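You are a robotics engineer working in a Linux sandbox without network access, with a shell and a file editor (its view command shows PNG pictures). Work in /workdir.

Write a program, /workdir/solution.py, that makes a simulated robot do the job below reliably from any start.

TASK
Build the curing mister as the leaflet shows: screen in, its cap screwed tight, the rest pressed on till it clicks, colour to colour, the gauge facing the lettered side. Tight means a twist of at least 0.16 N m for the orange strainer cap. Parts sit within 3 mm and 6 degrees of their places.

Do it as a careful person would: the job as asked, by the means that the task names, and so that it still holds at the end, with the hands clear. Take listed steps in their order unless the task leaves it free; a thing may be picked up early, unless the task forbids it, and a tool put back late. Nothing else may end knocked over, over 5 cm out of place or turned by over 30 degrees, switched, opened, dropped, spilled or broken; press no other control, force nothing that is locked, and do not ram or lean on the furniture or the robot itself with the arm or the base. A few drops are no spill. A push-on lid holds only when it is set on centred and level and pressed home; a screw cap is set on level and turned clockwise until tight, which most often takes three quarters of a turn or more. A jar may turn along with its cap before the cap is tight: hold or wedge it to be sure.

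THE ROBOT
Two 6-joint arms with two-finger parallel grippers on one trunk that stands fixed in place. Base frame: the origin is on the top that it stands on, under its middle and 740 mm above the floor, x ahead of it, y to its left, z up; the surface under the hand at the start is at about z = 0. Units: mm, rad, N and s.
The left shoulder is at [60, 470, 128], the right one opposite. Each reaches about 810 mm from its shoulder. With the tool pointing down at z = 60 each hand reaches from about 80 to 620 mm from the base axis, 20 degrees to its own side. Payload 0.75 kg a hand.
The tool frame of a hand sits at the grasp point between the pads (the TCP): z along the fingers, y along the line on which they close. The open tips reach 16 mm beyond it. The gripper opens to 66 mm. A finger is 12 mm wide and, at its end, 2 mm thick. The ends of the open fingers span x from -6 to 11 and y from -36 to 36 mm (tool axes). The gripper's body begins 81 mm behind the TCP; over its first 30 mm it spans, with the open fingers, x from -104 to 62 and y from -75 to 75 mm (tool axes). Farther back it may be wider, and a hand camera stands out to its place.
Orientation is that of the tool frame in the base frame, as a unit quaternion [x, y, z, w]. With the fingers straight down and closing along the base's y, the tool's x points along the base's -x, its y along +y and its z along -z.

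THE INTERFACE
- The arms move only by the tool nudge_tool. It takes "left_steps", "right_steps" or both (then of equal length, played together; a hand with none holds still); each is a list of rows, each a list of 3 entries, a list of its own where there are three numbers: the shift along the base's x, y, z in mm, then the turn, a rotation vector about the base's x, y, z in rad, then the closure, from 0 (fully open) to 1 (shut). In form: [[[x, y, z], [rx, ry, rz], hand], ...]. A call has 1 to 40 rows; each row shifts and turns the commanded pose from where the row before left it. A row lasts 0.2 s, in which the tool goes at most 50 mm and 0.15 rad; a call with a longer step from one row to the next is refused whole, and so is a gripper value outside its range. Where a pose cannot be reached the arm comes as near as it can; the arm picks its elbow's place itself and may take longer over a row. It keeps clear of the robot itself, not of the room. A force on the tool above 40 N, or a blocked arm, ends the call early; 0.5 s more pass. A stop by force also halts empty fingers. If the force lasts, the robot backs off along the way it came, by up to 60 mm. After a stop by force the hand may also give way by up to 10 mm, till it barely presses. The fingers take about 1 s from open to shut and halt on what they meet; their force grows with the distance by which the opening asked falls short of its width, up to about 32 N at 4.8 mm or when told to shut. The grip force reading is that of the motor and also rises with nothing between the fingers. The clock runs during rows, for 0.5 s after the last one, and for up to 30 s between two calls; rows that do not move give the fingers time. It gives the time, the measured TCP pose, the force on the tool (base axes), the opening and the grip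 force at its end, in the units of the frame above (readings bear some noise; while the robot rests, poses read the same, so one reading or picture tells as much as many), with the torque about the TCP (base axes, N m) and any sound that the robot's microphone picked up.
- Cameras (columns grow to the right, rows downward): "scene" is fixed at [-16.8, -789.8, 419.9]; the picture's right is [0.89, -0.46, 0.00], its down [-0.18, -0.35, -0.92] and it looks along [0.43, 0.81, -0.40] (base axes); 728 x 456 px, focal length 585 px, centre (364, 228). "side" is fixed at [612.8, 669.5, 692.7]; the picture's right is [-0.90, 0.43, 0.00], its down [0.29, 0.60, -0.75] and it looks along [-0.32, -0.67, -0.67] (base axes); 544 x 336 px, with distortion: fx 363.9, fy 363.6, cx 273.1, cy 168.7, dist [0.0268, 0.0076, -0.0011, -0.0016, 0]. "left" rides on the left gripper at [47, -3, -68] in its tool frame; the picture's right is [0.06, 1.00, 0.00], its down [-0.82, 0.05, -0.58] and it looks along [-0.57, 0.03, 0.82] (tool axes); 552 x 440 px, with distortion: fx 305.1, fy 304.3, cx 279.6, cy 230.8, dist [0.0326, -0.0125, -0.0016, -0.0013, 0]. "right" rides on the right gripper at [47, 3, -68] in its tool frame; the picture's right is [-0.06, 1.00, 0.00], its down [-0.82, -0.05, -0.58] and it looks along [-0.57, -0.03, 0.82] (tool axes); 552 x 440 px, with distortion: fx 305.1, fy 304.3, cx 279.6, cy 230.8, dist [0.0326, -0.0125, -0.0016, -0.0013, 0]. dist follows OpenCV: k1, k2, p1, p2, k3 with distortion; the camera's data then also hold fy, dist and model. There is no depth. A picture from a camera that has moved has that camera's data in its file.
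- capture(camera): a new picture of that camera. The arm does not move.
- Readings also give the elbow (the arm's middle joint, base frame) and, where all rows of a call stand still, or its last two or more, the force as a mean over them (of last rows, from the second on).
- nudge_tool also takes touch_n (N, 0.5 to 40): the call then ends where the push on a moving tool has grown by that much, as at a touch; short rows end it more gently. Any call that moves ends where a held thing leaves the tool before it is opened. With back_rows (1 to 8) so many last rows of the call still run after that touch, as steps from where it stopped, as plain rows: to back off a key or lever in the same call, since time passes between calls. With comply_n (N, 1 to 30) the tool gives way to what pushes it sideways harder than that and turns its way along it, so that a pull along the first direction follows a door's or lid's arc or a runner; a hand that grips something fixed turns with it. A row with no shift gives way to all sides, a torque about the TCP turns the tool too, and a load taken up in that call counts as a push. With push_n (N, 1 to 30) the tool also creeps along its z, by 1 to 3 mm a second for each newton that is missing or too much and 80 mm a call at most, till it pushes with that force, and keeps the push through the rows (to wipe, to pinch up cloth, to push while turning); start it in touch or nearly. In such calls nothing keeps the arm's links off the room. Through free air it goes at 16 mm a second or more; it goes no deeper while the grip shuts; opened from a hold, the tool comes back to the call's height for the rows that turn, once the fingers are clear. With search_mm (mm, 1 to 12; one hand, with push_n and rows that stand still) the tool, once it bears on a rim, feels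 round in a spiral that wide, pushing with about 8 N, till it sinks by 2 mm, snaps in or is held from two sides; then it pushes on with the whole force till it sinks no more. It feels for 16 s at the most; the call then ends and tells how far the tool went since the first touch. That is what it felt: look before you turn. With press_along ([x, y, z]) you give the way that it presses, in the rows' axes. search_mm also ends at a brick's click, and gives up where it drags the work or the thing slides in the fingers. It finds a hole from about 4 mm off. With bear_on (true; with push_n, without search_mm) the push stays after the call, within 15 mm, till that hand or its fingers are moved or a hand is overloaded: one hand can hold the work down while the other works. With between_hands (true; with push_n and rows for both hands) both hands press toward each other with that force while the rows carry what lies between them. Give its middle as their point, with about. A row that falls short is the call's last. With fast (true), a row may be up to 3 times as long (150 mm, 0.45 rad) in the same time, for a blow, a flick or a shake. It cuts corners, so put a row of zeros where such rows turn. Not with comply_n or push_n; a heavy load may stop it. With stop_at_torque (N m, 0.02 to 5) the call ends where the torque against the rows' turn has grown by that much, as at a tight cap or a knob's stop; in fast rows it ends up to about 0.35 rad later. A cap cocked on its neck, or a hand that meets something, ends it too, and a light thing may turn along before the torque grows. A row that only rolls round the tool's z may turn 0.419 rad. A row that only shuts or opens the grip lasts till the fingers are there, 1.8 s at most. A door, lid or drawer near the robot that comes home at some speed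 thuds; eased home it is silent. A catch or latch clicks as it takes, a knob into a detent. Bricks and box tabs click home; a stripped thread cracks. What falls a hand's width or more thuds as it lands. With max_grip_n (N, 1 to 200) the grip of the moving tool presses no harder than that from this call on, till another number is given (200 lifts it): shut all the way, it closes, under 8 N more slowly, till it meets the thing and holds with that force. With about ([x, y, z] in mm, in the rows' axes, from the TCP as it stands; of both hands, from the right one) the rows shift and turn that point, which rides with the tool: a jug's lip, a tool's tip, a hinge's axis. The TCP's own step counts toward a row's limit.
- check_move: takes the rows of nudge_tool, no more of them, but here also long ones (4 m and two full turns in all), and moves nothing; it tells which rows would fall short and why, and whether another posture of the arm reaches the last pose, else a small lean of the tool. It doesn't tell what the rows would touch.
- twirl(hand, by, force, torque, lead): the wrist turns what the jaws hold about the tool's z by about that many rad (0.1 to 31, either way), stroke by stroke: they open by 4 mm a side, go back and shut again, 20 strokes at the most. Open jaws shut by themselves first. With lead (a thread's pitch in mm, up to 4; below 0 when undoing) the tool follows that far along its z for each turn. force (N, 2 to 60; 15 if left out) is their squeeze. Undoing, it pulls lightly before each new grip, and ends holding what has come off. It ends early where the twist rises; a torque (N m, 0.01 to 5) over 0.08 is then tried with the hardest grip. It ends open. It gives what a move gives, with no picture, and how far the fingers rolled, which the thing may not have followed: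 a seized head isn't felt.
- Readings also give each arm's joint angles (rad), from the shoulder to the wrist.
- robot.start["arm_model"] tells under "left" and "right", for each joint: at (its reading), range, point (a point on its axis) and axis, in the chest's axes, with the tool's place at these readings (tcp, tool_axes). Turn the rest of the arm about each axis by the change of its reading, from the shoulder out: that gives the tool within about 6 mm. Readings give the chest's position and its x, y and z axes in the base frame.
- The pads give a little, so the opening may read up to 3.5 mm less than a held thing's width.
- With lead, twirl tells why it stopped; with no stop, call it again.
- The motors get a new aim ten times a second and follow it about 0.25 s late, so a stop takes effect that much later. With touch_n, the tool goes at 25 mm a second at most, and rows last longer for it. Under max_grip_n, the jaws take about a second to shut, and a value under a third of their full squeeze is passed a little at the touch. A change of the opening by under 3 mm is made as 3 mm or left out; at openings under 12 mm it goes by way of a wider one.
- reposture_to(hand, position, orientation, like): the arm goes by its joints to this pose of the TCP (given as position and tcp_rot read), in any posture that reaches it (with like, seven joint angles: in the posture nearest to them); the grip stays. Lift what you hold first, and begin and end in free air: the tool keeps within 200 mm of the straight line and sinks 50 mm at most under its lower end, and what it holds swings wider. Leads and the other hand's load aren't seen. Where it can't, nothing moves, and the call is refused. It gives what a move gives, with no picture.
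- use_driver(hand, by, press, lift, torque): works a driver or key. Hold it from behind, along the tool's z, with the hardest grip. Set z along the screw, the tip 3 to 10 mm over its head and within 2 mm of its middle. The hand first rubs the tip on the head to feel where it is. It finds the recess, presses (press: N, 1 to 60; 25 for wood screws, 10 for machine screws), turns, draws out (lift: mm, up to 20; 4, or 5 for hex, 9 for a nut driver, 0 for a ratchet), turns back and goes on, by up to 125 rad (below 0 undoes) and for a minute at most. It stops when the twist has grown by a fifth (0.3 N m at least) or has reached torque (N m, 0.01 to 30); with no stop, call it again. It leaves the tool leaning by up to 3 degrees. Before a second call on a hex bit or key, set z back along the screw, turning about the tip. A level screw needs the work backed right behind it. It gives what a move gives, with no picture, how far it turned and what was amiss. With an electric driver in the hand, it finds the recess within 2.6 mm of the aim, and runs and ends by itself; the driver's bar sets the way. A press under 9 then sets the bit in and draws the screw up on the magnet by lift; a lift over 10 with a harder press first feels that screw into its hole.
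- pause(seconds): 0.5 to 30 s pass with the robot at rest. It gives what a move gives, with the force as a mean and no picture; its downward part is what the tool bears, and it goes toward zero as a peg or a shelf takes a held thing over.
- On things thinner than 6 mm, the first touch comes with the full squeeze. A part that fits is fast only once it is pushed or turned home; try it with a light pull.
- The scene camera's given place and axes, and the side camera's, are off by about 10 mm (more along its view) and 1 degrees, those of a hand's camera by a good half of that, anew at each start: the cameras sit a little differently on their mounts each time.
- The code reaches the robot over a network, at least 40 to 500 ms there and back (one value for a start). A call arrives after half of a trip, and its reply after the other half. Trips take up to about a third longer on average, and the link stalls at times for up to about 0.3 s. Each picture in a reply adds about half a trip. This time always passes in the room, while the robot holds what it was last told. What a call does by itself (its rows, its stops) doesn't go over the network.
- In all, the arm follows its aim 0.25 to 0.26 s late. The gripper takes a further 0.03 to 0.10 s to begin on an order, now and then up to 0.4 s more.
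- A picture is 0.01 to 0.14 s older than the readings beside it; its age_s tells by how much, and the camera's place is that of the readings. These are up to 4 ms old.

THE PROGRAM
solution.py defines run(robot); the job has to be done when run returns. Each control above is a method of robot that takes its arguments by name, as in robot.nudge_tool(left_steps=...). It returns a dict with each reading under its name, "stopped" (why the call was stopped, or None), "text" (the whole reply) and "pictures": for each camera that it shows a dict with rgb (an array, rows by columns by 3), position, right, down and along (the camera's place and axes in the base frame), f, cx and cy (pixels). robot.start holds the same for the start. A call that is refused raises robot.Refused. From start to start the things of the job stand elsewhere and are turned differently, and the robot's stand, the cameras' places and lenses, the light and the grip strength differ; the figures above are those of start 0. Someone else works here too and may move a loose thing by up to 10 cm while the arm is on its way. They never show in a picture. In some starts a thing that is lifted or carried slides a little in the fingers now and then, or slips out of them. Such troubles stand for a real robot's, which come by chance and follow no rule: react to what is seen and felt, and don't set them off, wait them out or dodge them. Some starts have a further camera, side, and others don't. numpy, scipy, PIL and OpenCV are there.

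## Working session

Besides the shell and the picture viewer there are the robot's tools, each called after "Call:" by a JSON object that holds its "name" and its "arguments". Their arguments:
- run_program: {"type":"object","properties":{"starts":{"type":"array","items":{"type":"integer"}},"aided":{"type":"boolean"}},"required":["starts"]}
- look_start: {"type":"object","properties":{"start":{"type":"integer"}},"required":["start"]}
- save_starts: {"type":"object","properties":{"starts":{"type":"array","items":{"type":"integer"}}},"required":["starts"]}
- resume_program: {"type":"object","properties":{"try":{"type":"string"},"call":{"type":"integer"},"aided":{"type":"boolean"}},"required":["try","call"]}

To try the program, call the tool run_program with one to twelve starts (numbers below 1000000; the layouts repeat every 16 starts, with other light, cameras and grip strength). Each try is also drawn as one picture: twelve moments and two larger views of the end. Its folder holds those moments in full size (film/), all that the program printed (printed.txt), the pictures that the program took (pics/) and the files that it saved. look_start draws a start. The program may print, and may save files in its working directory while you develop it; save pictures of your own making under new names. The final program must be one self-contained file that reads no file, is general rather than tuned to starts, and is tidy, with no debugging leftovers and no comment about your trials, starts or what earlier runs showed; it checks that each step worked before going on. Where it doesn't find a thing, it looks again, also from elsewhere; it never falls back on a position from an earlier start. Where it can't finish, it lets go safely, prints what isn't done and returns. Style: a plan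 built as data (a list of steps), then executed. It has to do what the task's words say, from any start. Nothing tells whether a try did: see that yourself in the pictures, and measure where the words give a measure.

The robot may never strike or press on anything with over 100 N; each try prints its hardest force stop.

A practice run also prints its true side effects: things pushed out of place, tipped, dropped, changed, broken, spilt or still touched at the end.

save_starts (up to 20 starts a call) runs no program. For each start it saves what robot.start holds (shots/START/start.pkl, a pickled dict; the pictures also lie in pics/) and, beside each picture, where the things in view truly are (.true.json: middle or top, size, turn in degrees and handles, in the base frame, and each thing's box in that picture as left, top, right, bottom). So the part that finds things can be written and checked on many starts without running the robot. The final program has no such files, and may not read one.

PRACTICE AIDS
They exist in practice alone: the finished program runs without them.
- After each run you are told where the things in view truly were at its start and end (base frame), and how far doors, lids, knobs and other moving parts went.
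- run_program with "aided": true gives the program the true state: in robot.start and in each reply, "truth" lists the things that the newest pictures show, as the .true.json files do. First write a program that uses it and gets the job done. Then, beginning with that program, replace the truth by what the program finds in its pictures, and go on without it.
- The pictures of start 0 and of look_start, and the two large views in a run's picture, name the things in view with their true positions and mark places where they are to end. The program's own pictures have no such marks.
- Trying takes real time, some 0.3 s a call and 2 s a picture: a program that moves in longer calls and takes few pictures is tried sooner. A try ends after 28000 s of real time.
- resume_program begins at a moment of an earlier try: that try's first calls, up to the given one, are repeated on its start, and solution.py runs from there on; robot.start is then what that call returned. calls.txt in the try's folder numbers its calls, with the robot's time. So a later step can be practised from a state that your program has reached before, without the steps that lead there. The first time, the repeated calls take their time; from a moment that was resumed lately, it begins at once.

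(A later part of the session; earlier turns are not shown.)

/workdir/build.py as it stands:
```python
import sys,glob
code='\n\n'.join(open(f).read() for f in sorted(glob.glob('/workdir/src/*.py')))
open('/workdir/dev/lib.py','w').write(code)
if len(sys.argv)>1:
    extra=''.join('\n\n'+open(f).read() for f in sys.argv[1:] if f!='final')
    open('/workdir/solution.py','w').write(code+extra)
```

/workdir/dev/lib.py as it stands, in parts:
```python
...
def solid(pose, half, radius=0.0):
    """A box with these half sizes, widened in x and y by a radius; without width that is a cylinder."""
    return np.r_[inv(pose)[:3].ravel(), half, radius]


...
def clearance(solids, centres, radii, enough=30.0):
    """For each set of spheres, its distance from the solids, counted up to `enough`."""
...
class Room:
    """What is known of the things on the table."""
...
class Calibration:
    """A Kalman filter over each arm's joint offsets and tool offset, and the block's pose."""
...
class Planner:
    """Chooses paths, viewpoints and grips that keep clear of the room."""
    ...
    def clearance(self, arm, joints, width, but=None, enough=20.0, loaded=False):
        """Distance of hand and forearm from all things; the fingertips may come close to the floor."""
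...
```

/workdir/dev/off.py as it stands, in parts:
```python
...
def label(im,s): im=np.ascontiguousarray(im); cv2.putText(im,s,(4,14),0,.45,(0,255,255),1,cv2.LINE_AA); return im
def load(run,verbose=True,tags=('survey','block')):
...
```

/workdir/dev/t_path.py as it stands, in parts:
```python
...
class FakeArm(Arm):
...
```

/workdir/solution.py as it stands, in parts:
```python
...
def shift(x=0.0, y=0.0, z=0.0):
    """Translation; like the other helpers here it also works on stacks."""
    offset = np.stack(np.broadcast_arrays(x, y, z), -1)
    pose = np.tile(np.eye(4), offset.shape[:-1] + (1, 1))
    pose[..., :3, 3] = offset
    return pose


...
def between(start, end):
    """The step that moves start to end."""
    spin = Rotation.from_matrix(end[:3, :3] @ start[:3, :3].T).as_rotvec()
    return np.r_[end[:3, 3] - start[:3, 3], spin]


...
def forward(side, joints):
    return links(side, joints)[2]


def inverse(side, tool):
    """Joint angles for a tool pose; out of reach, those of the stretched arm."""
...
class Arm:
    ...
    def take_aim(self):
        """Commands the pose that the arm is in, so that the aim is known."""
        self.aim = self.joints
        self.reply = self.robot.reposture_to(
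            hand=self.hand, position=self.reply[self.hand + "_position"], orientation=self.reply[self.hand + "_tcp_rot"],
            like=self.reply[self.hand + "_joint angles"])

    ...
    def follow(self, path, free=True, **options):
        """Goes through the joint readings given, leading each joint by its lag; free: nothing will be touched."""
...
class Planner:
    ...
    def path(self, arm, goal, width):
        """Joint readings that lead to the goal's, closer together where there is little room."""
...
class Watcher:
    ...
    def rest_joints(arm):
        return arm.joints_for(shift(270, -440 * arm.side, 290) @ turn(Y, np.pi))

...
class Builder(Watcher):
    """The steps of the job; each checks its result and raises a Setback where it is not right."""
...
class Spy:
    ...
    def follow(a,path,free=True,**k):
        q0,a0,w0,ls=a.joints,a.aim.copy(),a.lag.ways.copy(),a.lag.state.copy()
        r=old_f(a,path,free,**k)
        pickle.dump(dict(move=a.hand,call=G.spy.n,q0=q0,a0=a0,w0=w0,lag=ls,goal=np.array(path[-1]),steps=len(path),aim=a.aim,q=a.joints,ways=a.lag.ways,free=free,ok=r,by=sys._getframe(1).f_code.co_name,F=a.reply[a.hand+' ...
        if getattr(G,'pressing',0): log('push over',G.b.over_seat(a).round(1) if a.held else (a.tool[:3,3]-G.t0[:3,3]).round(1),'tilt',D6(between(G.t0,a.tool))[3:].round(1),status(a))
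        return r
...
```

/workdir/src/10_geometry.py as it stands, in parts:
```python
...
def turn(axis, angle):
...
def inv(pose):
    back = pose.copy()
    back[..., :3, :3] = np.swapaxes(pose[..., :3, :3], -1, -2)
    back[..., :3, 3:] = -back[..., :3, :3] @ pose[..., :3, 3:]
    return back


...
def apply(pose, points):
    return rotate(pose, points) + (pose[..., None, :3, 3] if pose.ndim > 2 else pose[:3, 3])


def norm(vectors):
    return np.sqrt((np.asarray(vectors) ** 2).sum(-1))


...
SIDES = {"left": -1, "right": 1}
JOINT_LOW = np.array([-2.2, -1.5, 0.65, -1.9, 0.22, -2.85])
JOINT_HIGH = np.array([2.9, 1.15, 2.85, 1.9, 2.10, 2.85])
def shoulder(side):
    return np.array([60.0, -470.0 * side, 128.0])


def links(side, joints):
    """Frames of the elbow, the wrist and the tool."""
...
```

```bash
cd /workdir; cp solution.py /tmp/solution_dev_backup.py; cat > dev/x_check.py <<'E'
import pickle
np.set_printoptions(linewidth=220,suppress=True,precision=2)
def run(robot):
    b=Builder(robot)
    for arm in b.arms: arm.follow([b.rest_joints(arm)],free=False)
    arm=b.arms[1]; arm.take_aim()
    print({k:(v if k=='text' else type(v).__name__) for k,v in arm.reply.items()})
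    def rows(qs):
        out=[];pose=forward(1,arm.aim)
        for T in forward(1,np.array(qs)):
            s=between(pose,T);pose=T;out.append([s[:3].tolist(),s[3:].tolist(),0.3])
        return out
    for q in ([2.0,0.13,2.49,-0.58,1.37,2.74],[1.92,0.18,2.57,-0.67,1.24,2.79],[2.01,0.14,2.65,-0.76,1.19,2.79],[1.0,0.3,2.0,0,1.0,0]):
        qs=np.linspace(arm.aim,q,9)[1:]
        r=robot.check_move(right_steps=rows(qs)); print(q,{k:v for k,v in r.items() if k!='pictures'},'\n')
    q=np.array([2.01,0.14,2.65,-0.76,1.19,2.79]); T=shift(z=90)@forward(1,q)
    arm.follow(list(np.linspace(arm.aim,inverse(1,T),12)[1:]),free=False); print(arm.reply['text'],arm.joints-inverse(1,T))
    arm.follow([q],free=False); print(arm.reply['text'],arm.joints-q,list(arm.reply))
E
python3 build.py dev/x_check.py; cd /tmp && python3 -c "import sys; sys.path.insert(0,'/workdir'); import solution"
```

```text
(no output)
```

Call:
{"name": "run_program", "arguments": {"starts": [0], "aided": true}}

```text
start 0: the program ran to its end; ended at 14 s after 9 calls; force stops 0; side effects: none; picture: runs/020_start0/film.png
truly, at the start (base frame, mm): mister block middle [371.0, 174.0, 36.0], turned -179.0 degrees; strainer screen middle [162.0, 213.0, 21.0], turned 159.0 degrees; red riser middle [355.0, -176.0, 22.0], turned -179.0 degrees; red nozzle middle [480.0, -338.0, 22.0], turned 60.0 degrees; red tap knob middle [195.0, -386.0, 14.0], turned 1.0 degrees; yellow riser middle [413.0, -315.0, 64.0], turned -90.0 degrees; yellow nozzle middle [326.0, -397.0, 10.0], turned -112.0 degrees; yellow tap knob middle [292.0, -187.0, 26.0], turned 21.0 degrees; green riser middle [413.0, -245.0, 76.0], turned -90.0 degrees; green nozzle middle [454.0, -282.0, 22.0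], turned -172.0 degrees; green tap knob middle [269.0, -347.0, 26.0], turned -13.0 degrees; pressure gauge middle [386.0, 285.0, 22.0], turned -53.0 degrees; blue hose tail middle [509.0, 308.0, 22.0], turned 107.0 degrees; black drain cap middle [161.0, 304.0, 10.0], turned 162.0 degrees; orange strainer cap middle [259.0, 392.0, 33.0], turned 71.0 degrees; mister ware board middle [353.0, 50.0, 12.0], turned -90.0 degrees
truly, at the end (base frame, mm): mister block middle [371.0, 174.0, 36.0], turned -179.0 degrees; strainer screen middle [162.0, 213.0, 21.0], turned 159.0 degrees; red riser middle [355.0, -176.0, 22.0], turned -179.0 degrees; red nozzle middle [480.0, -338.0, 22.0], turned 60.0 degrees; red tap knob middle [195.0, -386.0, 14.0], turned 1.0 degrees; yellow riser middle [413.0, -315.0, 64.0], turned -90.0 degrees; yellow nozzle middle [326.0, -397.0, 10.0], turned -112.0 degrees; yellow tap knob middle [292.0, -187.0, 26.0], turned 21.0 degrees; green riser middle [413.0, -245.0, 76.0], turned -90.0 degrees; green nozzle middle [454.0, -282.0, 22.0], turned -172.0 degrees; green tap knob middle [269.0, -347.0, 26.0], turned -13.0 degrees; pressure gauge middle [386.0, 285.0, 22.0], turned -53.0 degrees; blue hose tail middle [509.0, 308.0, 22.0], turned 107.0 degrees; black drain cap middle [161.0, 304.0, 10.0], turned 162.0 degrees; orange strainer cap middle [259.0, 392.0, 33.0], turned 71.0 degrees; yellow cloth middle [119.0, 672.0, 21.0], its own corners [[70.0, 698.0, 1.0], [133.0, 585.0, 3.0], [111.0, 724.0, 53.0], [172.0, 772.0, 1.0]], 18% lying open
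w cloth', 'centre': [119.0, 672.0, 21.0], 'corners': [[66.0, 612.0, 7.0], [133.0, 585.0, 3.0], [193.0, 774.0, 7.0], [122.0, 768.0, 6.0]], 'top_z': 61.0, 'own_corners': [[70.0, 698.0, 1.0], [133.0, 585.0, 3.0], [111.0, 724.0, 53.0], [172.0, 772.0, 1.0]], 'lies_open': 0.18}]} 

time: 13.1
left_position: [270.2, 437.3, 296.8]
left_tcp_rot: [-0.002, 1.0, -0.01, 0.003]
left_contact_force: [6.8, -2.1, 4.8]
left_torque: [0.04, 0.18, 0.02]
left_width: 65.9
left_grip_force: 0.1
left_joint angles: [0.136, -0.461, 0.0, 1.785, 0.019, 1.808, 0.145]
left_elbow: [-19.1, 481.0, 422.9]
right_position: [131.1, -322.3, 108.3]
right_tcp_rot: [0.077, 0.887, -0.067, 0.451]
right_contact_force: [-0.8, 2.5, 8.6]
right_torque: [-0.29, -0.2, -0.28]
right_width: 65.9
right_grip_force: 0.2
right_joint angles: [2.009, -0.232, 0.0, 2.573, -0.689, 1.527, 2.482]
right_elbow: [65.0, -479.9, 433.9]
right joints allow a turn about the tool's z of: [0.524, -5.411]
chest position: [0.0, -0.2, 128.1]
chest axes: [[1.0, 0.0, 0.0], [0.0, 1.0, 0.0], [0.0, 0.0, 1.0]] [-0.    0.   -0.    0.01 -0.   -0.  ]
time: 14.1
left_position: [270.2, 437.4, 296.7]
left_tcp_rot: [-0.003, 1.0, -0.01, 0.004]
left_contact_force: [6.9, -2.2, 3.7]
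left_torque: [0.02, 0.12, 0.06]
left_width: 65.9
left_grip_force: 0.0
left_joint angles: [0.136, -0.461, 0.0, 1.785, 0.019, 1.808, 0.145]
left_elbow: [-20.1, 481.1, 423.0]
right_position: [131.4, -314.2, 75.8]
right_tcp_rot: [0.074, 0.886, -0.061, 0.455]
right_contact_force: [-3.4, 2.1, 8.4]
right_torque: [-0.25, -0.28, -0.23]
right_width: 65.9
right_grip_force: 0.0
right_joint angles: [2.002, -0.093, 0.0, 2.597, -0.721, 1.398, 2.587]
right_elbow: [47.1, -441.0, 432.0]
right hand out of reach, approached as far as the arm can: row 2 (row 2: the arm would meet the robot's body; short by 29.0 mm and 0.0 rad)
right joints allow a turn about the tool's z of: [0.175, -2.269]
chest position: [0.0, -0.2, 128.1]
chest axes: [[1.0, 0.0, 0.0], [0.0, 1.0, 0.0], [0.0, 0.0, 1.0]] [-0.01 -0.23 -0.05  0.04  0.21 -0.2 ] ['stopped', 'text', 'time', 'left_position', 'left_tcp_rot', 'left_contact_force', 'left_torque', 'left_width', 'left_grip_force', 'left_joint angles', 'left_elbow', 'right_position', 'right_tcp_rot', 'right_contact_force', 'right_torque', 'right_width', 'right_grip_force', 'right_joint angles', 'right_elbow', 'right hand out of reach, approached as far as the arm can', "right joints allow a turn about the tool's z of", 'chest position', 'chest axes', 'truth', 'pictures']
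```

```bash
cd /workdir; cut -c1-900 runs/020_start0/printed.txt | head -12
```

```text
{'stopped': 'NoneType', 'text': 'time: 7.3\nleft_position: [270.5, 437.2, 297.0]\nleft_tcp_rot: [-0.002, 1.0, -0.01, 0.003]\nleft_contact_force: [9.1, -3.3, 6.5]\nleft_torque: [0.04, 0.28, 0.02]\nleft_width: 65.9\nleft_grip_force: 0.0\nleft_joint angles: [0.138, -0.459, 0.0, 1.782, 0.019, 1.81, 0.145]\nleft_elbow: [-19.1, 481.0, 422.9]\nright_position: [270.9, -440.3, 293.4]\nright_tcp_rot: [0.0, 1.0, 0.007, 0.004]\nright_contact_force: [0.7, -0.4, 4.6]\nright_torque: [-0.07, 0.03, 0.0]\nright_width: 65.9\nright_grip_force: 0.1\nright_joint angles: [0.127, -0.463, 0.0, 1.798, 0.014, 1.798, 0.131]\nright_elbow: [-19.9, -480.0, 423.1]\nchest position: [0.0, -0.2, 128.1]\nchest axes: [[1.0, 0.0, 0.0], [0.0, 1.0, 0.0], [0.0, 0.0, 1.0]]', 'time': 'float', 'left_position': 'list', 'left_tcp_rot': 'list', 'left_contact_force': 'list', 'left_torque': 'list', 'left_width': 'float', 'left_grip_for
[2.0, 0.13, 2.49, -0.58, 1.37, 2.74] {'stopped': None, 'text': 'every row is in reach', 'every row is in reach': '', 'truth': [{'name': 'mister block', 'centre': [371.0, 174.0, 36.0], 'size': [300.0, 110.0, 47.0], 'yaw': -179.0, 'tilt': 0, 'foot_top_z': [12.0, 59.0]}, {'name': 'strainer screen', 'centre': [162.0, 213.0, 21.0], 'size': [23.0, 23.0, 42.0], 'yaw': 159.0, 'tilt': 0, 'foot_top_z': [0.0, 42.0]}, {'name': 'red riser', 'centre': [355.0, -176.0, 22.0], 'size': [21.0, 21.0, 78.0], 'yaw': -179.0, 'tilt': 92, 'foot_top_z': [10.0, 33.0]}, {'name': 'red nozzle', 'centre': [480.0, -338.0, 22.0], 'size': [19.0, 19.0, 28.0], 'yaw': 60.0, 'tilt': 90, 'foot_top_z': [12.0, 31.0]}, {'name': 'red tap knob', 'centre': [195.0, -386.0, 14.0], 'size': [29.0, 29.0, 27.0], 'yaw': 1.0, 'tilt': 0, 'foot_top_z':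 [0.0, 27.0]}, {'name': 'yellow riser', 'centre': [413.0, -315.0, 64.0], 'size': [21.0, 21.

[1.92, 0.18, 2.57, -0.67, 1.24, 2.79] {'stopped': None, 'text': "right hand would fall short: row 8 (row 8: the arm would meet the robot's body; short by 9.0 mm and 0.07 rad; no clear posture reaches the last pose from here; it does with the tool turned by [-0.14, 0.052, -0.209] rad about the base axes)", 'right hand would fall short': "row 8 (row 8: the arm would meet the robot's body; short by 9.0 mm and 0.07 rad; no clear posture reaches the last pose from here; it does with the tool turned by [-0.14, 0.052, -0.209] rad about the base axes)", 'truth': [{'name': 'mister block', 'centre': [371.0, 174.0, 36.0], 'size': [300.0, 110.0, 47.0], 'yaw': -179.0, 'tilt': 0, 'foot_top_z': [12.0, 59.0]}, {'name': 'strainer screen', 'centre': [162.0, 213.0, 21.0], 'size': [23.0, 23.0, 42.0], 'yaw': 159.0, 'tilt': 0, 'foot_top_z': [0.0, 42.0]}, {'name': 'red riser', 'centre': [355.0, -176.0, 22.0], 

[2.01, 0.14, 2.65, -0.76, 1.19, 2.79] {'stopped': None, 'text': "right hand would fall short: row 8 (row 8: the arm would meet the robot's body; short by 22.0 mm and 0.209 rad; no clear posture reaches the last pose from here; it does with the tool turned by [-0.157, 0.017, -0.209] rad about the base axes)", 'right hand would fall short': "row 8 (row 8: the arm would meet the robot's body; short by 22.0 mm and 0.209 rad; no clear posture reaches the last pose from here; it does with the tool turned by [-0.157, 0.017, -0.209] rad about the base axes)", 'truth': [{'name': 'mister block', 'centre': [371.0, 174.0, 36.0], 'size': [300.0, 110.0, 47.0], 'yaw': -179.0, 'tilt': 0, 'foot_top_z': [12.0, 59.0]}, {'name': 'strainer screen', 'centre': [162.0, 213.0, 21.0], 'size': [23.0, 23.0, 42.0], 'yaw': 159.0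, 'tilt': 0, 'foot_top_z': [0.0, 42.0]}, {'name': 'red riser', 'centre': [355.0, -176.0, 2

[1.0, 0.3, 2.0, 0, 1.0, 0] {'stopped': None, 'text': 'every row is in reach', 'every row is in reach': '', 'truth': [{'name': 'mister block', 'centre': [371.0, 174.0, 36.0], 'size': [300.0, 110.0, 47.0], 'yaw': -179.0, 'tilt': 0, 'foot_top_z': [12.0, 59.0]}, {'name': 'strainer screen', 'centre': [162.0, 213.0, 21.0], 'size': [23.0, 23.0, 42.0], 'yaw': 159.0, 'tilt': 0, 'foot_top_z': [0.0, 42.0]}, {'name': 'red riser', 'centre': [355.0, -176.0, 22.0], 'size': [21.0, 21.0, 78.0], 'yaw': -179.0, 'tilt': 92, 'foot_top_z': [10.0, 33.0]}, {'name': 'red nozzle', 'centre': [480.0, -338.0, 22.0], 'size': [19.0, 19.0, 28.0], 'yaw': 60.0, 'tilt': 90, 'foot_top_z': [12.0, 31.0]}, {'name': 'red tap knob', 'centre': [195.0, -386.0, 14.0], 'size': [29.0, 29.0, 27.0], 'yaw': 1.0, 'tilt': 0, 'foot_top_z': [0.0, 27.0]}, {'name': 'yellow riser', 'centre': [413.0, -315.0, 64.0], 'size': [21.0, 21.0, 103.0],

time: 13.1
left_position: [270.2, 437.3, 296.8]
left_tcp_rot: [-0.002, 1.0, -0.01, 0.003]
```

```bash
cd /workdir; cat > dev/x_check.py <<'E'
import pickle,re
def run(robot):
    b=Builder(robot)
    for arm in b.arms: arm.follow([b.rest_joints(arm)],free=False)
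    for arm in b.arms: arm.take_aim()
    rng=np.random.default_rng(int(robot.start['left_position'][0]*10)); out=[]
    for arm in b.arms:
        q=rng.uniform(JOINT_LOW,JOINT_HIGH,(400000,6)); T=forward(arm.side,q); p=T[:,:3,3]
        ok=(p[:,2]>8)&(p[:,2]<320)&(T[:,2,2]<-0.2)&(p[:,0]>40)&(abs(p[:,1])<570)
        near=np.minimum(norm(p[:,:2]-shoulder(arm.side)[:2]),norm(p[:,:2]))
        ok&=(rng.random(len(q))<np.where(near<260,1,0.12)*np.where(p[:,2]<120,1,0.3))
        for goal in q[ok][:450]:
            qs=np.linspace(arm.aim,goal,21)[1:]; rows=[];pose=forward(arm.side,arm.aim)
            for U in forward(arm.side,qs):
                s=between(pose,U);pose=U;rows.append([s[:3].tolist(),s[3:].tolist(),0.0])
            try: r=robot.check_move(**{arm.hand+'_steps':rows}); out.append((arm.side,qs,r['text']))
            except robot.Refused as e: pass
    pickle.dump(out,open('check.pkl','wb')); print(len(out))
E
python3 build.py dev/x_check.py; cd /tmp && python3 -c "import sys; sys.path.insert(0,'/workdir'); import solution"
```

```text
(no output)
```

Call:
{"name": "run_program", "arguments": {"starts": [0,2], "aided": true}}

```text
start 0: the program ran to its end; ended at 83 s after 904 calls; force stops 0; side effects: none; picture: runs/021_start0/film.png
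truly, at the start (base frame, mm): mister block middle [371.0, 174.0, 36.0], turned -179.0 degrees; strainer screen middle [162.0, 213.0, 21.0], turned 159.0 degrees; red riser middle [355.0, -176.0, 22.0], turned -179.0 degrees; red nozzle middle [480.0, -338.0, 22.0], turned 60.0 degrees; red tap knob middle [195.0, -386.0, 14.0], turned 1.0 degrees; yellow riser middle [413.0, -315.0, 64.0], turned -90.0 degrees; yellow nozzle middle [326.0, -397.0, 10.0], turned -112.0 degrees; yellow tap knob middle [292.0, -187.0, 26.0], turned 21.0 degrees; green riser middle [413.0, -245.0, 76.0], turned -90.0 degrees; green nozzle middle [454.0, -282.0, 22.0], turned -172.0 degrees; green tap knob middle [269.0, -347.0, 26.0], turned -13.0 degrees; pressure gauge middle [386.0, 285.0, 22.0], turned -53.0 degrees; blue hose tail middle [509.0, 308.0, 22.0], turned 107.0 degrees; black drain cap middle [161.0, 304.0, 10.0], turned 162.0 degrees; orange strainer cap middle [259.0, 392.0, 33.0], turned 71.0 degrees; mister ware board middle [353.0, 50.0, 12.0], turned -90.0 degrees
truly, at the end (base frame, mm): mister block middle [371.0, 174.0, 36.0], turned -179.0 degrees; strainer screen middle [162.0, 213.0, 21.0], turned 159.0 degrees; red riser middle [355.0, -176.0, 22.0], turned -179.0 degrees; red nozzle middle [480.0, -338.0, 22.0], turned 60.0 degrees; red tap knob middle [195.0, -386.0, 14.0], turned 1.0 degrees; yellow riser middle [413.0, -315.0, 64.0], turned -90.0 degrees; yellow nozzle middle [326.0, -397.0, 10.0], turned -112.0 degrees; yellow tap knob middle [292.0, -187.0, 26.0], turned 21.0 degrees; green riser middle [413.0, -245.0, 76.0], turned -90.0 degrees; green nozzle middle [454.0, -282.0, 22.0], turned -172.0 degrees; green tap knob middle [269.0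, -347.0, 26.0], turned -13.0 degrees; pressure gauge middle [386.0, 285.0, 22.0], turned -53.0 degrees; blue hose tail middle [509.0, 308.0, 22.0], turned 107.0 degrees; black drain cap middle [161.0, 304.0, 10.0], turned 162.0 degrees; orange strainer cap middle [259.0, 392.0, 33.0], turned 71.0 degrees; yellow cloth middle [119.0, 672.0, 21.0], its own corners [[70.0, 698.0, 1.0], [133.0, 585.0, 3.0], [111.0, 724.0, 53.0], [172.0, 772.0, 1.0]], 18% lying open
900

start 2: the program ran to its end; ended at 283 s after 904 calls; force stops 0; side effects: none; picture: runs/021_start2/film.png
truly, at the start (base frame, mm): mister block middle [371.0, 68.0, 36.0], turned -179.0 degrees; strainer screen middle [326.0, 397.0, 33.0], turned -166.0 degrees; red riser middle [472.0, -230.0, 22.0], turned 123.0 degrees; red nozzle middle [495.0, -305.0, 22.0], turned -1.0 degrees; red tap knob middle [252.0, -413.0, 14.0], turned -100.0 degrees; yellow riser middle [413.0, -315.0, 64.0], turned -90.0 degrees; yellow nozzle middle [395.0, -181.0, 22.0], turned -87.0 degrees; yellow tap knob middle [174.0, -223.0, 14.0], turned -34.0 degrees; green riser middle [413.0, -245.0, 76.0], turned -90.0 degrees; green nozzle middle [378.0, -365.0, 22.0], turned -104.0 degrees; green tap knob middle [275.0, -282.0, 26.0], turned 25.0 degrees; pressure gauge middle [436.0, 377.0, 22.0], turned 60.0 degrees; blue hose tail middle [499.0, 372.0, 22.0], turned -72.0 degrees; black drain cap middle [267.0, 312.0, 22.0], turned -117.0 degrees; orange strainer cap middle [192.0, 323.0, 33.0], turned 110.0 degrees; mister ware board middle [353.0, 50.0, 12.0], turned -90.0 degrees
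truly, at the end (base frame, mm): mister block middle [371.0, 68.0, 36.0], turned -179.0 degrees; strainer screen middle [326.0, 397.0, 33.0], turned -166.0 degrees; red riser middle [472.0, -230.0, 22.0], turned 123.0 degrees; red nozzle middle [495.0, -305.0, 22.0], turned -1.0 degrees; red tap knob middle [252.0, -413.0, 14.0], turned -100.0 degrees; yellow riser middle [413.0, -315.0, 64.0], turned -90.0 degrees; yellow nozzle middle [395.0, -181.0, 22.0], turned -87.0 degrees; yellow tap knob middle [174.0, -223.0, 14.0], turned -34.0 degrees; green riser middle [413.0, -245.0, 76.0], turned -90.0 degrees; green nozzle middle [378.0, -365.0, 22.0], turned -104.0 degrees; green tap knob middle [275.0, -282.0, 26.0], turned 25.0 degrees; pressure gauge middle [436.0, 377.0, 22.0], turned 60.0 degrees; blue hose tail middle [499.0, 372.0, 22.0], turned -72.0 degrees; black drain cap middle [267.0, 312.0, 22.0], turned -117.0 degrees; orange strainer cap middle [192.0, 323.0, 33.0], turned 110.0 degrees; yellow cloth middle [119.0, 672.0, 21.0], its own corners [[70.0, 698.0, 1.0], [133.0, 585.0, 3.0], [111.0, 724.0, 53.0], [172.0, 772.0, 1.0]], 18% lying open
900
```

```bash
cd /workdir; cat > dev/t_self.py <<'E'
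import sys,re,collections; sys.path.insert(0,'/workdir/dev')
from t_path import *
np.set_printoptions(linewidth=220,suppress=True,precision=2)
D=[]; why=collections.Counter()
for r in ('021_start0','021_start2'):
    for side,qs,text in pickle.load(open(f'/workdir/runs/{r}/check.pkl','rb')):
        m=re.search(r'\(row (\d+): ([^;]*);',text); k=int(m.group(1))-1 if m else 20
        if not m and 'every' not in text: print(text); continue
        why[m.group(2) if m else 'ok']+=1
        D+=[(side,q,'') for q in qs[8:k]]
        if m: D.append((side,qs[k],m.group(2)))
side=np.array([d[0] for d in D]); Q=np.array([d[1] for d in D]); W=np.array([d[2] for d in D])
if __name__=='__main__':
    print(why)
    cal=Calibration(); room=Room(cal); arms={s:FakeArm(h,cal) for h,s in SIDES.items()}
    S=[solid(shift(z=50), (0, 0, 55), 55), solid(shift(-20, 20, 400), (0, 0, 400), 65)]
    for s in (-1,1): S+=[solid(shift(*shoulder(s)[:2]), (0, 0, 22), 108), solid(shift(*shoulder(s)[:2]), (0, 0, 330), 66)]
    room.things=lambda but=None:S; pl=Planner(room,list(arms.values()))
    C=np.zeros(len(Q))
    for s in (-1,1): C[side==s]=pl.clearance(arms[s],Q[side==s],66,enough=80.)
    for w in set(W):
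        print(w or 'OK',(W==w).sum(),np.histogram(C[W==w],[-200,-20,0,5,10,20,30,40,60,81])[0])
    for i in np.nonzero((W!='')&(C>2))[0][:70]:
        e,w,t=links(side[i],Q[i]); m=[1,side[i],1]
        print(W[i][:30],side[i],Q[i],'C %.0f'%C[i],'tcp',(t[:3,3]*m).round(),'wr',(w[:3,3]*m).round(),'handle',(apply(t,np.array([-97,0,-122.]))*m).round())
E
python3 dev/t_self.py
```

```text
Counter({'ok': 1290, "the arm would meet the robot's body": 510})
OK 19743 [3111 2665  806  843 1969 1989 1630 2294 4436]
the arm would meet the robot's body 510 [311  99  23  13  28  19  15   2   0]
the arm would meet the robot's -1 [-0.93  0.19  2.34  0.13  1.48  1.29] C 5 tcp [ 162. -566.   38.] wr [ 231. -702.  167.] handle [ 135. -711.   89.]
the arm would meet the robot's -1 [ 1.04  0.23  2.43 -0.5   1.45  2.02] C 7 tcp [ 203. -413.   40.] wr [ 194. -241.  140.] handle [ 273. -336.  156.]
the arm would meet the robot's -1 [0.35 0.05 2.35 0.03 1.58 1.47] C 26 tcp [ 178. -420.   69.] wr [ 321. -375.  202.] handle [ 302. -482.  141.]
the arm would meet the robot's -1 [ 1.61 -0.03  2.39 -0.02  1.68  0.57] C 17 tcp [  60. -364.   92.] wr [  49. -208.  216.] handle [ 104. -215.  105.]
the arm would meet the robot's -1 [-0.07  0.15  2.57  0.67  1.37  1.49] C 7 tcp [ 170. -355.   43.] wr [ 285. -485.  142.] handle [ 184. -507.   73.]
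the arm would meet the robot's -1 [ 0.35  0.14  2.27 -0.11  1.85  0.6 ] C 41 tcp [ 181. -448.  107.] wr [ 342. -366.  191.] handle [ 335. -438.   90.]
the arm would meet the robot's -1 [-0.61  0.1   2.38  0.2   1.47  0.66] C 25 tcp [ 192. -514.   48.] wr [ 285. -626.  185.] handle [ 251. -657.   70.]
the arm would meet the robot's -1 [-0.42 -0.04  2.37  0.08  1.69 -1.2 ] C 13 tcp [ 168. -501.   96.] wr [ 302. -578.  223.] handle [ 312. -477.  151.]
the arm would meet the robot's -1 [ 0.84 -0.    2.68 -0.85  1.58 -0.85] C 4 tcp [ 222. -513.  102.] wr [ 189. -325.  161.] handle [ 153. -381.   56.]
the arm would meet the robot's -1 [-0.98  0.23  2.56  0.77  1.42  1.46] C 7 tcp [ 234. -484.   48.] wr [ 188. -662.  126.] handle [ 115. -584.   63.]
the arm would meet the robot's -1 [ 1.05 -0.07  2.5  -0.43  1.37  1.87] C 10 tcp [ 193. -403.   58.] wr [ 177. -268.  203.] handle [ 261. -358.  190.]
the arm would meet the robot's -1 [ 1.36 -0.14  2.42 -0.2   1.51  2.25] C 8 tcp [ 126. -353.   82.] wr [ 111. -230.  238.] handle [ 182. -331.  226.]
the arm would meet the robot's -1 [-1.02  0.03  2.37  0.2   1.56 -1.79] C 29 tcp [ 161. -557.   71.] wr [ 203. -700.  205.] handle [ 265. -595.  181.]
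the arm would meet the robot's -1 [ 1.45 -0.09  2.45 -0.36  1.69  1.2 ] C 12 tcp [ 140. -385.  105.] wr [  90. -228.  218.] handle [ 200. -256.  168.]
the arm would meet the robot's -1 [-0.39  0.18  2.31 -0.21  1.54  1.45] C 15 tcp [ 175. -561.   50.] wr [ 332. -581.  173.] handle [ 257. -669.  128.]
the arm would meet the robot's -1 [ 0.25  0.13  2.37 -0.01  1.44 -1.75] C 4 tcp [ 189. -439.   38.] wr [ 328. -402.  177.] handle [ 239. -327.  135.]
the arm would meet the robot's -1 [ 0.81  0.16  2.29  0.14  1.78 -0.82] C 39 tcp [ 124. -362.   93.] wr [ 265. -254.  184.] handle [ 184. -218.   97.]
the arm would meet the robot's -1 [ 1.95 -0.02  2.62 -0.9   1.32 -1.41] C 8 tcp [ 151. -290.   68.] wr [ -18. -276.  173.] handle [  11. -355.   82.]
the arm would meet the robot's -1 [ 0.4   0.13  2.4   0.29  1.47 -0.21] C 5 tcp [ 152. -370.   46.] wr [ 309. -366.  171.] handle [ 302. -327.   53.]
the arm would meet the robot's -1 [0.89 0.14 2.37 0.23 1.47 0.67] C 21 tcp [ 110. -337.   44.] wr [ 236. -255.  175.] handle [ 259. -294.   59.]
the arm would meet the robot's -1 [ 0.49  0.13  2.53 -0.65  1.51  0.43] C 22 tcp [ 206. -530.   67.] wr [ 268. -359.  150.] handle [ 316. -420.   53.]
the arm would meet the robot's 1 [ 1.79  0.2   2.59 -0.97  1.4  -1.37] C 11 tcp [ 190. -309.   58.] wr [  11. -254.  129.] handle [  40. -351.   57.]
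the arm would meet the robot's 1 [ 1.44  0.29  2.28 -0.05  1.61 -0.9 ] C 14 tcp [  87. -338.   45.] wr [ 101. -167.  146.] handle [  24. -196.   53.]
the arm would meet the robot's 1 [-1.39  0.04  2.43  0.33  1.61 -2.19] C 17 tcp [ 141. -561.   78.] wr [ 106. -723.  189.] handle [ 190. -633.  207.]
the arm would meet the robot's 1 [-0.09  0.16  2.38 -0.32  1.44 -1.32] C 8 tcp [ 189. -544.   40.] wr [ 335. -495.  168.] handle [ 278. -423.   83.]
the arm would meet the robot's 1 [-1.35  0.13  2.32  0.16  1.8  -0.56] C 32 tcp [ 115. -573.   98.] wr [ 123. -752.  185.] handle [ 182. -713.   83.]
the arm would meet the robot's 1 [-1.05 -0.09  2.5  -0.    1.25 -2.12] C 7 tcp [ 127. -587.   36.] wr [ 177. -673.  209.] handle [ 207. -560.  167.]
the arm would meet the robot's 1 [ 0.31 -0.    2.48 -0.25  1.54 -1.57] C 12 tcp [ 167. -488.   67.] wr [ 292. -395.  192.] handle [ 197. -347.  128.]
the arm would meet the robot's 1 [-0.83  0.    2.36  0.16  1.66 -0.11] C 33 tcp [ 162. -536.   89.] wr [ 243. -669.  214.] handle [ 263. -655.   92.]
the arm would meet the robot's 1 [ 1.35 -0.11  2.39  0.11  1.5   1.32] C 15 tcp [  68. -332.   79.] wr [ 115. -221.  238.] handle [ 191. -272.  154.]
the arm would meet the robot's 1 [-0.45  0.11  2.34  0.2   1.51  0.55] C 29 tcp [ 204. -496.   54.] wr [ 316. -593.  188.] handle [ 294. -623.   70.]
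the arm would meet the robot's 1 [-1.12  0.01  2.36  0.07  1.53  1.85] C 35 tcp [ 132. -587.   68.] wr [ 178. -715.  214.] handle [  66. -684.  171.]
the arm would meet the robot's 1 [ 1.77  0.07  2.34 -0.02  1.6   0.08] C 36 tcp [  40. -344.   71.] wr [   5. -196.  200.] handle [  13. -191.   76.]
the arm would meet the robot's 1 [-1.49  0.09  2.38  0.37  1.82  2.33] C 39 tcp [ 138. -566.  113.] wr [  82. -743.  187.] handle [  28. -632.  202.]
the arm would meet the robot's 1 [ 1.89 -0.04  2.45  0.26  1.6   1.1 ] C 11 tcp [ -21. -389.   82.] wr [ -18. -233.  207.] handle [  57. -257.  110.]
the arm would meet the robot's 1 [ 0.77  0.13  2.66 -1.04  1.35 -1.07] C 4 tcp [ 264. -506.   61.] wr [ 205. -331.  136.] handle [ 157. -395.   41.]
the arm would meet the robot's -1 [-0.67 -0.16  2.41  0.11  1.74 -0.75] C 6 tcp [ 148. -512.  115.] wr [ 252. -622.  246.] handle [ 293. -559.  147.]
the arm would meet the robot's -1 [-0.26  0.19  2.27 -0.02  1.58 -1.3 ] C 20 tcp [ 202. -511.   54.] wr [ 354. -548.  178.] handle [ 333. -447.  109.]
the arm would meet the robot's -1 [ 0.34  0.14  2.33 -0.2   1.66  0.38] C 28 tcp [ 190. -466.   75.] wr [ 331. -375.  182.] handle [ 341. -427.   70.]
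the arm would meet the robot's -1 [-0.92  0.02  2.34  0.21  1.51  1.36] C 36 tcp [ 181. -563.   67.] wr [ 227. -691.  213.] handle [ 136. -698.  129.]
the arm would meet the robot's -1 [ 1.19  0.06  2.36 -0.17  1.85  1.75] C 3 tcp [ 126. -392.  115.] wr [ 161. -214.  199.] handle [ 236. -313.  192.]
the arm would meet the robot's -1 [-0.9   0.12  2.36  0.23  1.46  0.08] C 15 tcp [ 181. -552.   45.] wr [ 233. -689.  181.] handle [ 246. -693.   57.]
the arm would meet the robot's -1 [-0.35 -0.05  2.6  -0.42  1.48 -1.84] C 3 tcp [ 100. -570.   66.] wr [ 260. -542.  183.] handle [ 182. -457.  136.]
the arm would meet the robot's -1 [-1.07  0.02  2.4   0.2   1.47  0.5 ] C 29 tcp [ 158. -566.   58.] wr [ 188. -701.  202.] handle [ 162. -720.   82.]
the arm would meet the robot's -1 [-1.76 -0.08  2.36  0.05  1.81 -1.51] C 2 tcp [  50. -573.  119.] wr [  11. -730.  237.] handle [ 120. -693.  190.]
the arm would meet the robot's -1 [ 0.86  0.01  2.71 -0.92  1.2  -2.71] C 2 tcp [ 246. -480.   41.] wr [ 181. -328.  154.] handle [ 155. -449.  164.]
the arm would meet the robot's -1 [-0.7   0.02  2.38  0.1   1.52 -0.14] C 26 tcp [ 171. -538.   64.] wr [ 265. -643.  206.] handle [ 290. -637.   85.]
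the arm would meet the robot's -1 [-0.61 -0.02  2.35 -0.08  1.55  1.02] C 35 tcp [ 161. -562.   76.] wr [ 282. -626.  222.] handle [ 222. -692.  136.]
the arm would meet the robot's -1 [ 1.92  0.28  2.32 -0.17  1.64  0.72] C 4 tcp [  50. -346.   53.] wr [ -42. -193.  144.] handle [  39. -190.   49.]
the arm would meet the robot's -1 [-0.99 -0.04  2.4   0.41  1.65 -0.18] C 26 tcp [ 191. -526.  100.] wr [ 202. -687.  218.] handle [ 251. -670.  105.]
the arm would meet the robot's -1 [-0.19  0.23  2.32  0.15  1.59 -0.96] C 18 tcp [ 193. -465.   51.] wr [ 350. -524.  159.] handle [ 343. -431.   77.]
the arm would meet the robot's -1 [-0.34  0.05  2.43  0.41  1.63 -0.33] C 35 tcp [ 188. -432.   85.] wr [ 304. -557.  189.] handle [ 328. -501.   81.]
the arm would meet the robot's -1 [-1.18 -0.02  2.38  0.17  1.72  2.57] C 31 tcp [ 132. -556.  100.] wr [ 161. -715.  217.] handle [  79. -622.  231.]
the arm would meet the robot's -1 [-0.95  0.15  2.33  0.1   1.49  0.99] C 14 tcp [ 159. -573.   44.] wr [ 227. -704.  178.] handle [ 152. -725.   81.]
the arm would meet the robot's -1 [-0.63  0.    2.34 -0.16  1.64  0.08] C 40 tcp [ 146. -571.   87.] wr [ 283. -632.  219.] handle [ 278. -654.   96.]
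the arm would meet the robot's -1 [ 1.85  0.02  2.47 -0.31  1.5  -1.95] C 14 tcp [  89. -352.   62.] wr [  -8. -232.  189.] handle [ -39. -346.  150.]
the arm would meet the robot's -1 [-0.04  0.11  2.5   0.55  1.46 -2.  ] C 25 tcp [ 174. -371.   56.] wr [ 303. -481.  162.] handle [ 272. -361.  177.]
the arm would meet the robot's -1 [ 1.55  0.03  2.48 -0.37  1.52  1.35] C 17 tcp [ 135. -368.   65.] wr [  65. -224.  184.] handle [ 181. -241.  142.]
the arm would meet the robot's -1 [-0.11  0.01  2.66  1.1   1.4   1.16] C 9 tcp [ 212. -310.   89.] wr [ 257. -491.  159.] handle [ 184. -461.   64.]
the arm would meet the robot's -1 [-0.38 -0.06  2.36  0.12  1.49  1.12] C 26 tcp [ 204. -503.   73.] wr [ 306. -569.  232.] handle [ 259. -635.  137.]
the arm would meet the robot's -1 [ 0.79  0.07  2.37 -0.18  1.49  1.09] C 22 tcp [ 180. -400.   55.] wr [ 253. -276.  193.] handle [ 315. -352.  117.]
the arm would meet the robot's -1 [-0.49  0.07  2.66  0.72  1.46 -1.67] C 20 tcp [ 186. -390.   69.] wr [ 237. -565.  149.] handle [ 299. -458.  152.]
the arm would meet the robot's -1 [0.61 0.01 2.61 1.13 1.17 1.92] C 15 tcp [ 115. -228.   60.] wr [ 234. -348.  167.] handle [ 129. -376.  108.]
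the arm would meet the robot's -1 [-1.13  0.04  2.4   0.06  1.59 -1.08] C 15 tcp [ 118. -566.   72.] wr [ 173. -711.  198.] handle [ 243. -648.  117.]
the arm would meet the robot's -1 [ 1.58 -0.16  2.43 -0.16  1.59  0.32] C 4 tcp [  92. -358.   93.] wr [  59. -229.  241.] handle [ 101. -206.  127.]
the arm would meet the robot's -1 [ 0.19  0.26  2.27 -0.19  1.69 -0.68] C 25 tcp [ 198. -482.   64.] wr [ 361. -413.  156.] handle [ 313. -377.   47.]
the arm would meet the robot's -1 [ 0.79  0.22  2.3  -0.22  1.59 -1.54] C 18 tcp [ 188. -404.   53.] wr [ 269. -259.  163.] handle [ 159. -260.  105.]
the arm would meet the robot's -1 [ 0.98 -0.07  2.47  0.43  1.53 -0.17] C 12 tcp [  53. -329.   82.] wr [ 193. -270.  211.] handle [ 168. -225.   98.]
the arm would meet the robot's 1 [-0.56  0.06  2.47  0.46  1.41 -2.18] C 24 tcp [ 212. -462.   52.] wr [ 272. -603.  180.] handle [ 281. -479.  191.]
the arm would meet the robot's 1 [-0.2  -0.01  2.37  0.01  1.5   1.18] C 33 tcp [ 194. -495.   66.] wr [ 323. -524.  216.] handle [ 281. -606.  133.]
```

```bash
cd /workdir; cat > dev/t_self2.py <<'E'
from t_self import *
T=np.array([forward(s,q) for s,q in zip(side,Q)]); bad=W!=''
sh=np.array([shoulder(s) for s in side])
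def d_own(p,H):
    P=apply(T,np.array([p],float))[:,0]; return np.hypot(norm(P[:,:2]-sh[:,:2]),np.maximum(P[:,2]-H,0))
def d_mid(p,c,H):
    P=apply(T,np.array([p],float))[:,0]; return np.hypot(norm(P[:,:2]-c),np.maximum(P[:,2]-H,0))
left=bad.copy(); rules=[]
cands=[]
for p in [(x,y,z) for x in range(-120,81,20) for y in (-60,-30,0,30,60) for z in range(-200,101,20)]:
    for H in (0,30,60,90,130,400):
        d=d_own(p,H); thr=np.sort(d[~bad])[2]; cands.append((('own',p,H,round(thr)),d<thr))
    for c in ((0,0),(-20,20)):
      for H in (50,130,900):
        d=d_mid(p,c,H); thr=np.sort(d[~bad])[2]; cands.append((('mid',c,p,H,round(thr)),d<thr))
for _ in range(10):
    k,m=max(cands,key=lambda c:(c[1]&left).sum()); print(k,(m&left).sum(),(m&bad).sum()); left&=~m
print(left.sum())
E
cd dev; python3 t_self2.py
```

```text
('own', (0, 0, -20), 60, 111) 37 37
('own', (0, 30, -60), 30, 149) 27 31
('own', (-100, 0, -100), 0, 139) 24 24
('mid', (0, 0), (-20, 0, -120), 130, 92) 23 23
('own', (0, -30, 0), 0, 132) 23 36
('own', (0, 0, -20), 130, 73) 19 35
('own', (20, 60, 60), 0, 74) 17 24
('own', (0, -30, -60), 30, 152) 15 32
('own', (-20, 30, 100), 0, 47) 13 19
('own', (20, -60, 20), 30, 88) 13 25
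299
```

```bash
cd /workdir; cat > dev/t_self2.py <<'E'
from t_self import *
T=np.array([forward(s,q) for s,q in zip(side,Q)]); bad=W!=''
sh=np.array([shoulder(s)*[1,1,0] for s in side])
Tt=inv(shift(*sh.T)@turn(Z,side*Q[:,0]))@T
Tb=inv(shift(*sh.T))@T
ims=[]
for name,TT in (('turret',Tt),('base',Tb)):
  row=[]
  for p in ((0,0,0),(0,0,-80)):
    P=apply(TT,np.array([p],float))[:,0]; P[:,1]*=side
    for mode in (0,1):
        im=np.full((400,400,3),255,np.uint8)
        for b in (False,True):
            for x,y,z in P[bad==b]:
                if mode==0: u=(int(np.hypot(x,y)*1.3),int(390-z*1.3))
                else:
                    if z>120: continue
                    u=(int(200+x*.7),int(200-y*.7))
                cv2.circle(im,u,1+b,(0,0,255) if b else (200,120,0),-1)
        row.append(label(im,'%s %s %s'%(name,p,'rz' if mode==0 else 'xy')))
  ims.append(np.hstack(row))
cv2.imwrite('/workdir/view/m.png',np.vstack(ims))
E
cd dev; python3 t_self2.py
```

```text
(no output)
```

View /workdir/view/m.png

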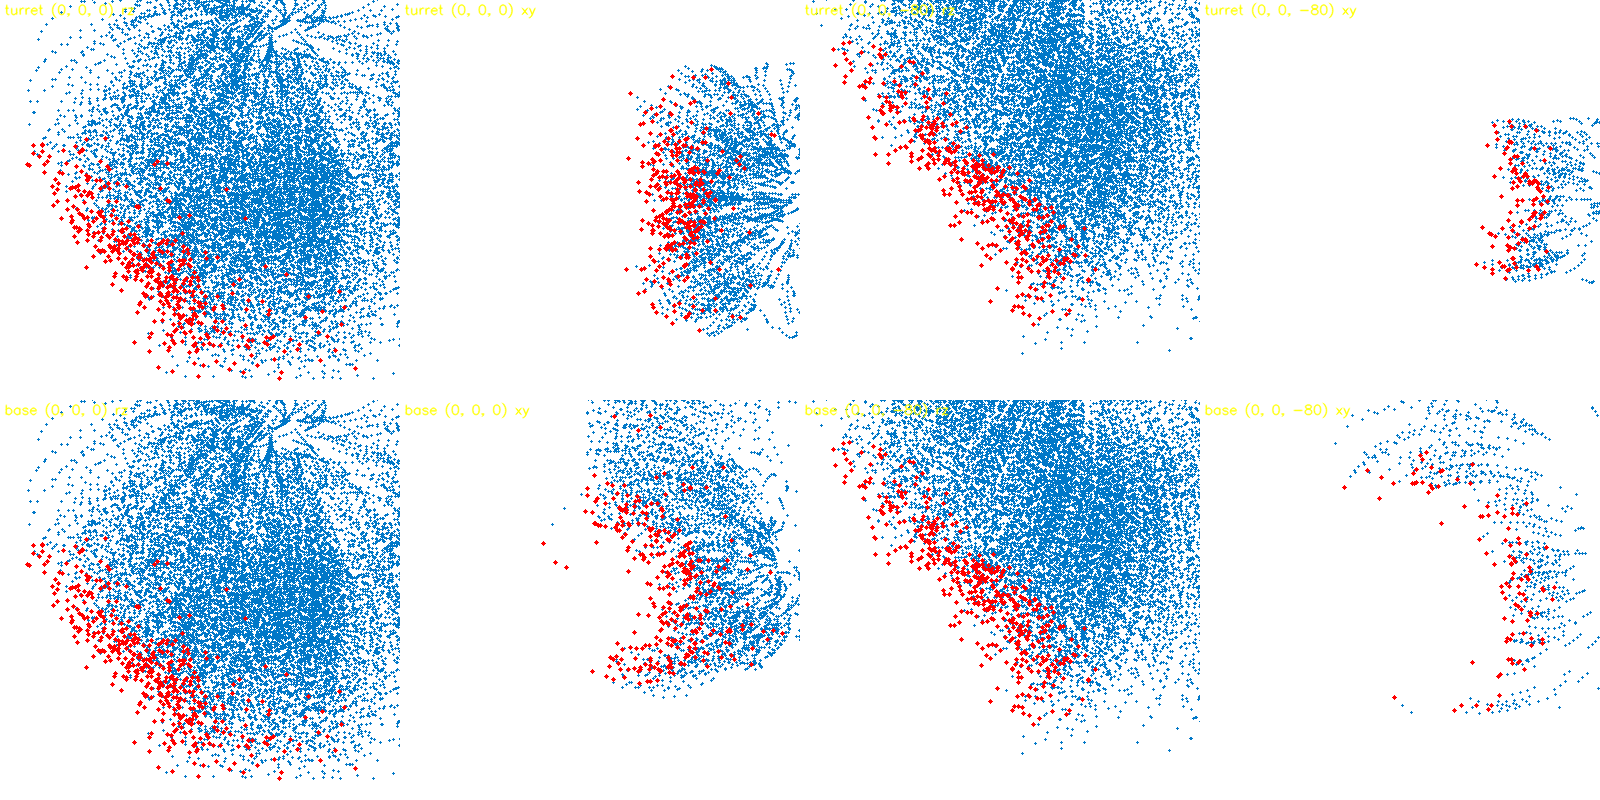

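```bash
cd /workdir; cat > dev/t_self2.py <<'E'
from t_self import *
T=np.array([forward(s,q) for s,q in zip(side,Q)]); bad=W!=''
sh=np.array([shoulder(s)*[1,1,0] for s in side])
left=bad.copy(); cands=[]
for p in [(x,0,z) for x in range(-120,81,20) for z in range(-200,61,20)]:
    P=apply(T,np.array([p],float))[:,0]
    for z0 in range(-150,101,25):
      for x0 in (-20,0,20):
        d=norm(P-sh-[x0,0,z0]); thr=np.sort(d[~bad])[60]; cands.append((('own',p,x0,z0,round(thr)),d<thr))
    for c in ((0,0,0),(0,0,60),(0,0,128),(-20,20,200)):
        d=norm(P-c); thr=np.sort(d[~bad])[10]; cands.append((('mid',c,p,round(thr)),d<thr))
for _ in range(7):
    k,m=max(cands,key=lambda c:(c[1]&left).sum()); print(k,(m&left).sum(),(m&bad).sum()); left&=~m
print(left.sum())
for p,z0 in (((0,0,-60),0),((0,0,-60),-50),((0,0,-80),0),((-20,0,-60),-25)):
    d=norm(apply(T,np.array([p],float))[:,0]-sh-[0,0,z0]); b=np.arange(150,300,10); print(p,z0); print(b); print(np.histogram(d[bad],b)[0],(d[bad]>290).sum()); print(np.histogram(d[~bad],b)[0])
E
cd dev; python3 t_self2.py
```

```text
('own', (0, 0, -40), -20, 0, 189) 157 157
('own', (0, 0, -20), 20, 100, 94) 58 119
('own', (-20, 0, -140), 0, 50, 195) 45 63
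('own', (0, 0, 40), 20, -25, 122) 41 114
('mid', (0, 0, 128), (-20, 0, -120), 104) 29 29
('own', (0, 0, -80), 20, 75, 145) 19 106
('own', (-40, 0, 40), -20, 100, 77) 18 51
143
(0, 0, -60) 0
[150 160 170 180 190 200 210 220 230 240 250 260 270 280 290]
[  4   6  32  68 130 102  60  25  12  15   4   0   0   0] 51
[   0    4   10   43  116  256  395  502  606  682  792  873  934 1027]
(0, 0, -60) -50
[150 160 170 180 190 200 210 220 230 240 250 260 270 280 290]
[  0   0   1   2  10  23  35  81 116  85  39  25  20   8] 65
[  0   0   0   3   5  12  39  87 183 312 429 524 617 689]
(0, 0, -80) 0
[150 160 170 180 190 200 210 220 230 240 250 260 270 280 290]
[  0   3  12  23  49  89 106  88  47  19   9  13   1   0] 51
[  0   0   3   9  45  98 216 347 465 578 674 754 834 916]
(-20, 0, -60) -25
[150 160 170 180 190 200 210 220 230 240 250 260 270 280 290]
[  0   4   9  16  39  68  99 116  50  28  12  12   5   1] 51
[  0   0   3  14  38  75 135 255 415 499 600 657 739 817]
```

```bash
cd /workdir; cat > dev/t_self3.py <<'E'
from t_self import *
from scipy.optimize import minimize
T=np.array([forward(s,q) for s,q in zip(side,Q)]); bad=W!=''
sh=np.array([shoulder(s)*[1,1,0] for s in side])
d=norm(apply(T,np.array([[0,0,-60.]]))[:,0]-sh); k=(d<255)&(norm(T[:,:2,3])>200)
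T,bad,sh,Q,side=T[k],bad[k],sh[k],Q[k],side[k]; print(k.sum(),bad.sum())
Tb=inv(shift(*sh.T))@T
def feats(p):
    z1,z2,r2,z3,r3,zc,R,H,Rt,hx,hr=p
    out=[]
    for pt,r in (((0,0,z1),0),((0,0,z2),r2),((0,0,z3),r3),((hx,0,-115),hr)):
        P=apply(Tb,np.array([pt],float))[:,0]; rad=norm(P[:,:2])
        out.append(np.hypot(np.maximum(rad-R,0),np.maximum(P[:,2]-H,0))-r)
        out.append(np.hypot(rad,np.maximum(P[:,2]-zc,0))-Rt-r)
    return np.min(out,0)
def loss(x):
    f=(feats(x[:-1])-x[-1])/4; return np.logaddexp(0,np.where(bad,f,-f)).sum()
x=np.array([0,-60,30,-110,35,130,100,30,45,-80,10,30.])
for _ in range(3):
    r=minimize(loss,x,method='Powell',options=dict(maxfev=3000)); x=r.x; print(r.fun,x)
f=feats(x[:-1])-x[-1]; b=np.arange(-30,50,5); print(b); print(np.histogram(f[bad],b)[0]); print(np.histogram(f[~bad],b)[0])
# how predictable at all: nearest neighbours in joint space
from scipy.spatial import cKDTree
for nm,F in (('q1-4',Q[:,1:5]*[3,3,1,1.5]),('q0-4',Q[:,:5]*[.4,3,3,1,1.5]),('q1-5',Q[:,1:]*[3,3,1,1.5,.3])):
    t=cKDTree(F); i=t.query(F,6)[1][:,1:]; p=bad[i].mean(1); print(nm,np.mean((p-bad)**2),bad.var())
E
cd dev; python3 t_self3.py
```

```text
3455 459
791.8004017713181 [-41.43 -26.33  45.07 -88.61  67.15 126.03  84.6   63.05  16.71 -86.14  27.5   26.99]
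781.4314390979538 [ -41.43  -28.62   48.82  -90.3    70.    134.     53.74   45.46  -22.31 -100.45   19.69   58.29]
781.4188971511927 [ -41.43  -28.63   48.81  -90.36   70.01  133.99   53.76   45.45  -22.35 -100.57   19.63   58.29]
[-30 -25 -20 -15 -10  -5   0   5  10  15  20  25  30  35  40  45]
[ 9 14 32 60 79 72 88 55 22 13  4  2  0  0  0]
[  2   4   8  16  36  83 100 178 218 251 262 283 277 300 275]
q1-4 0.09708827785817657 0.11520156822994002
q0-4 0.10597973950795948 0.11520156822994002
q1-5 0.10376845151953693 0.11520156822994002
```

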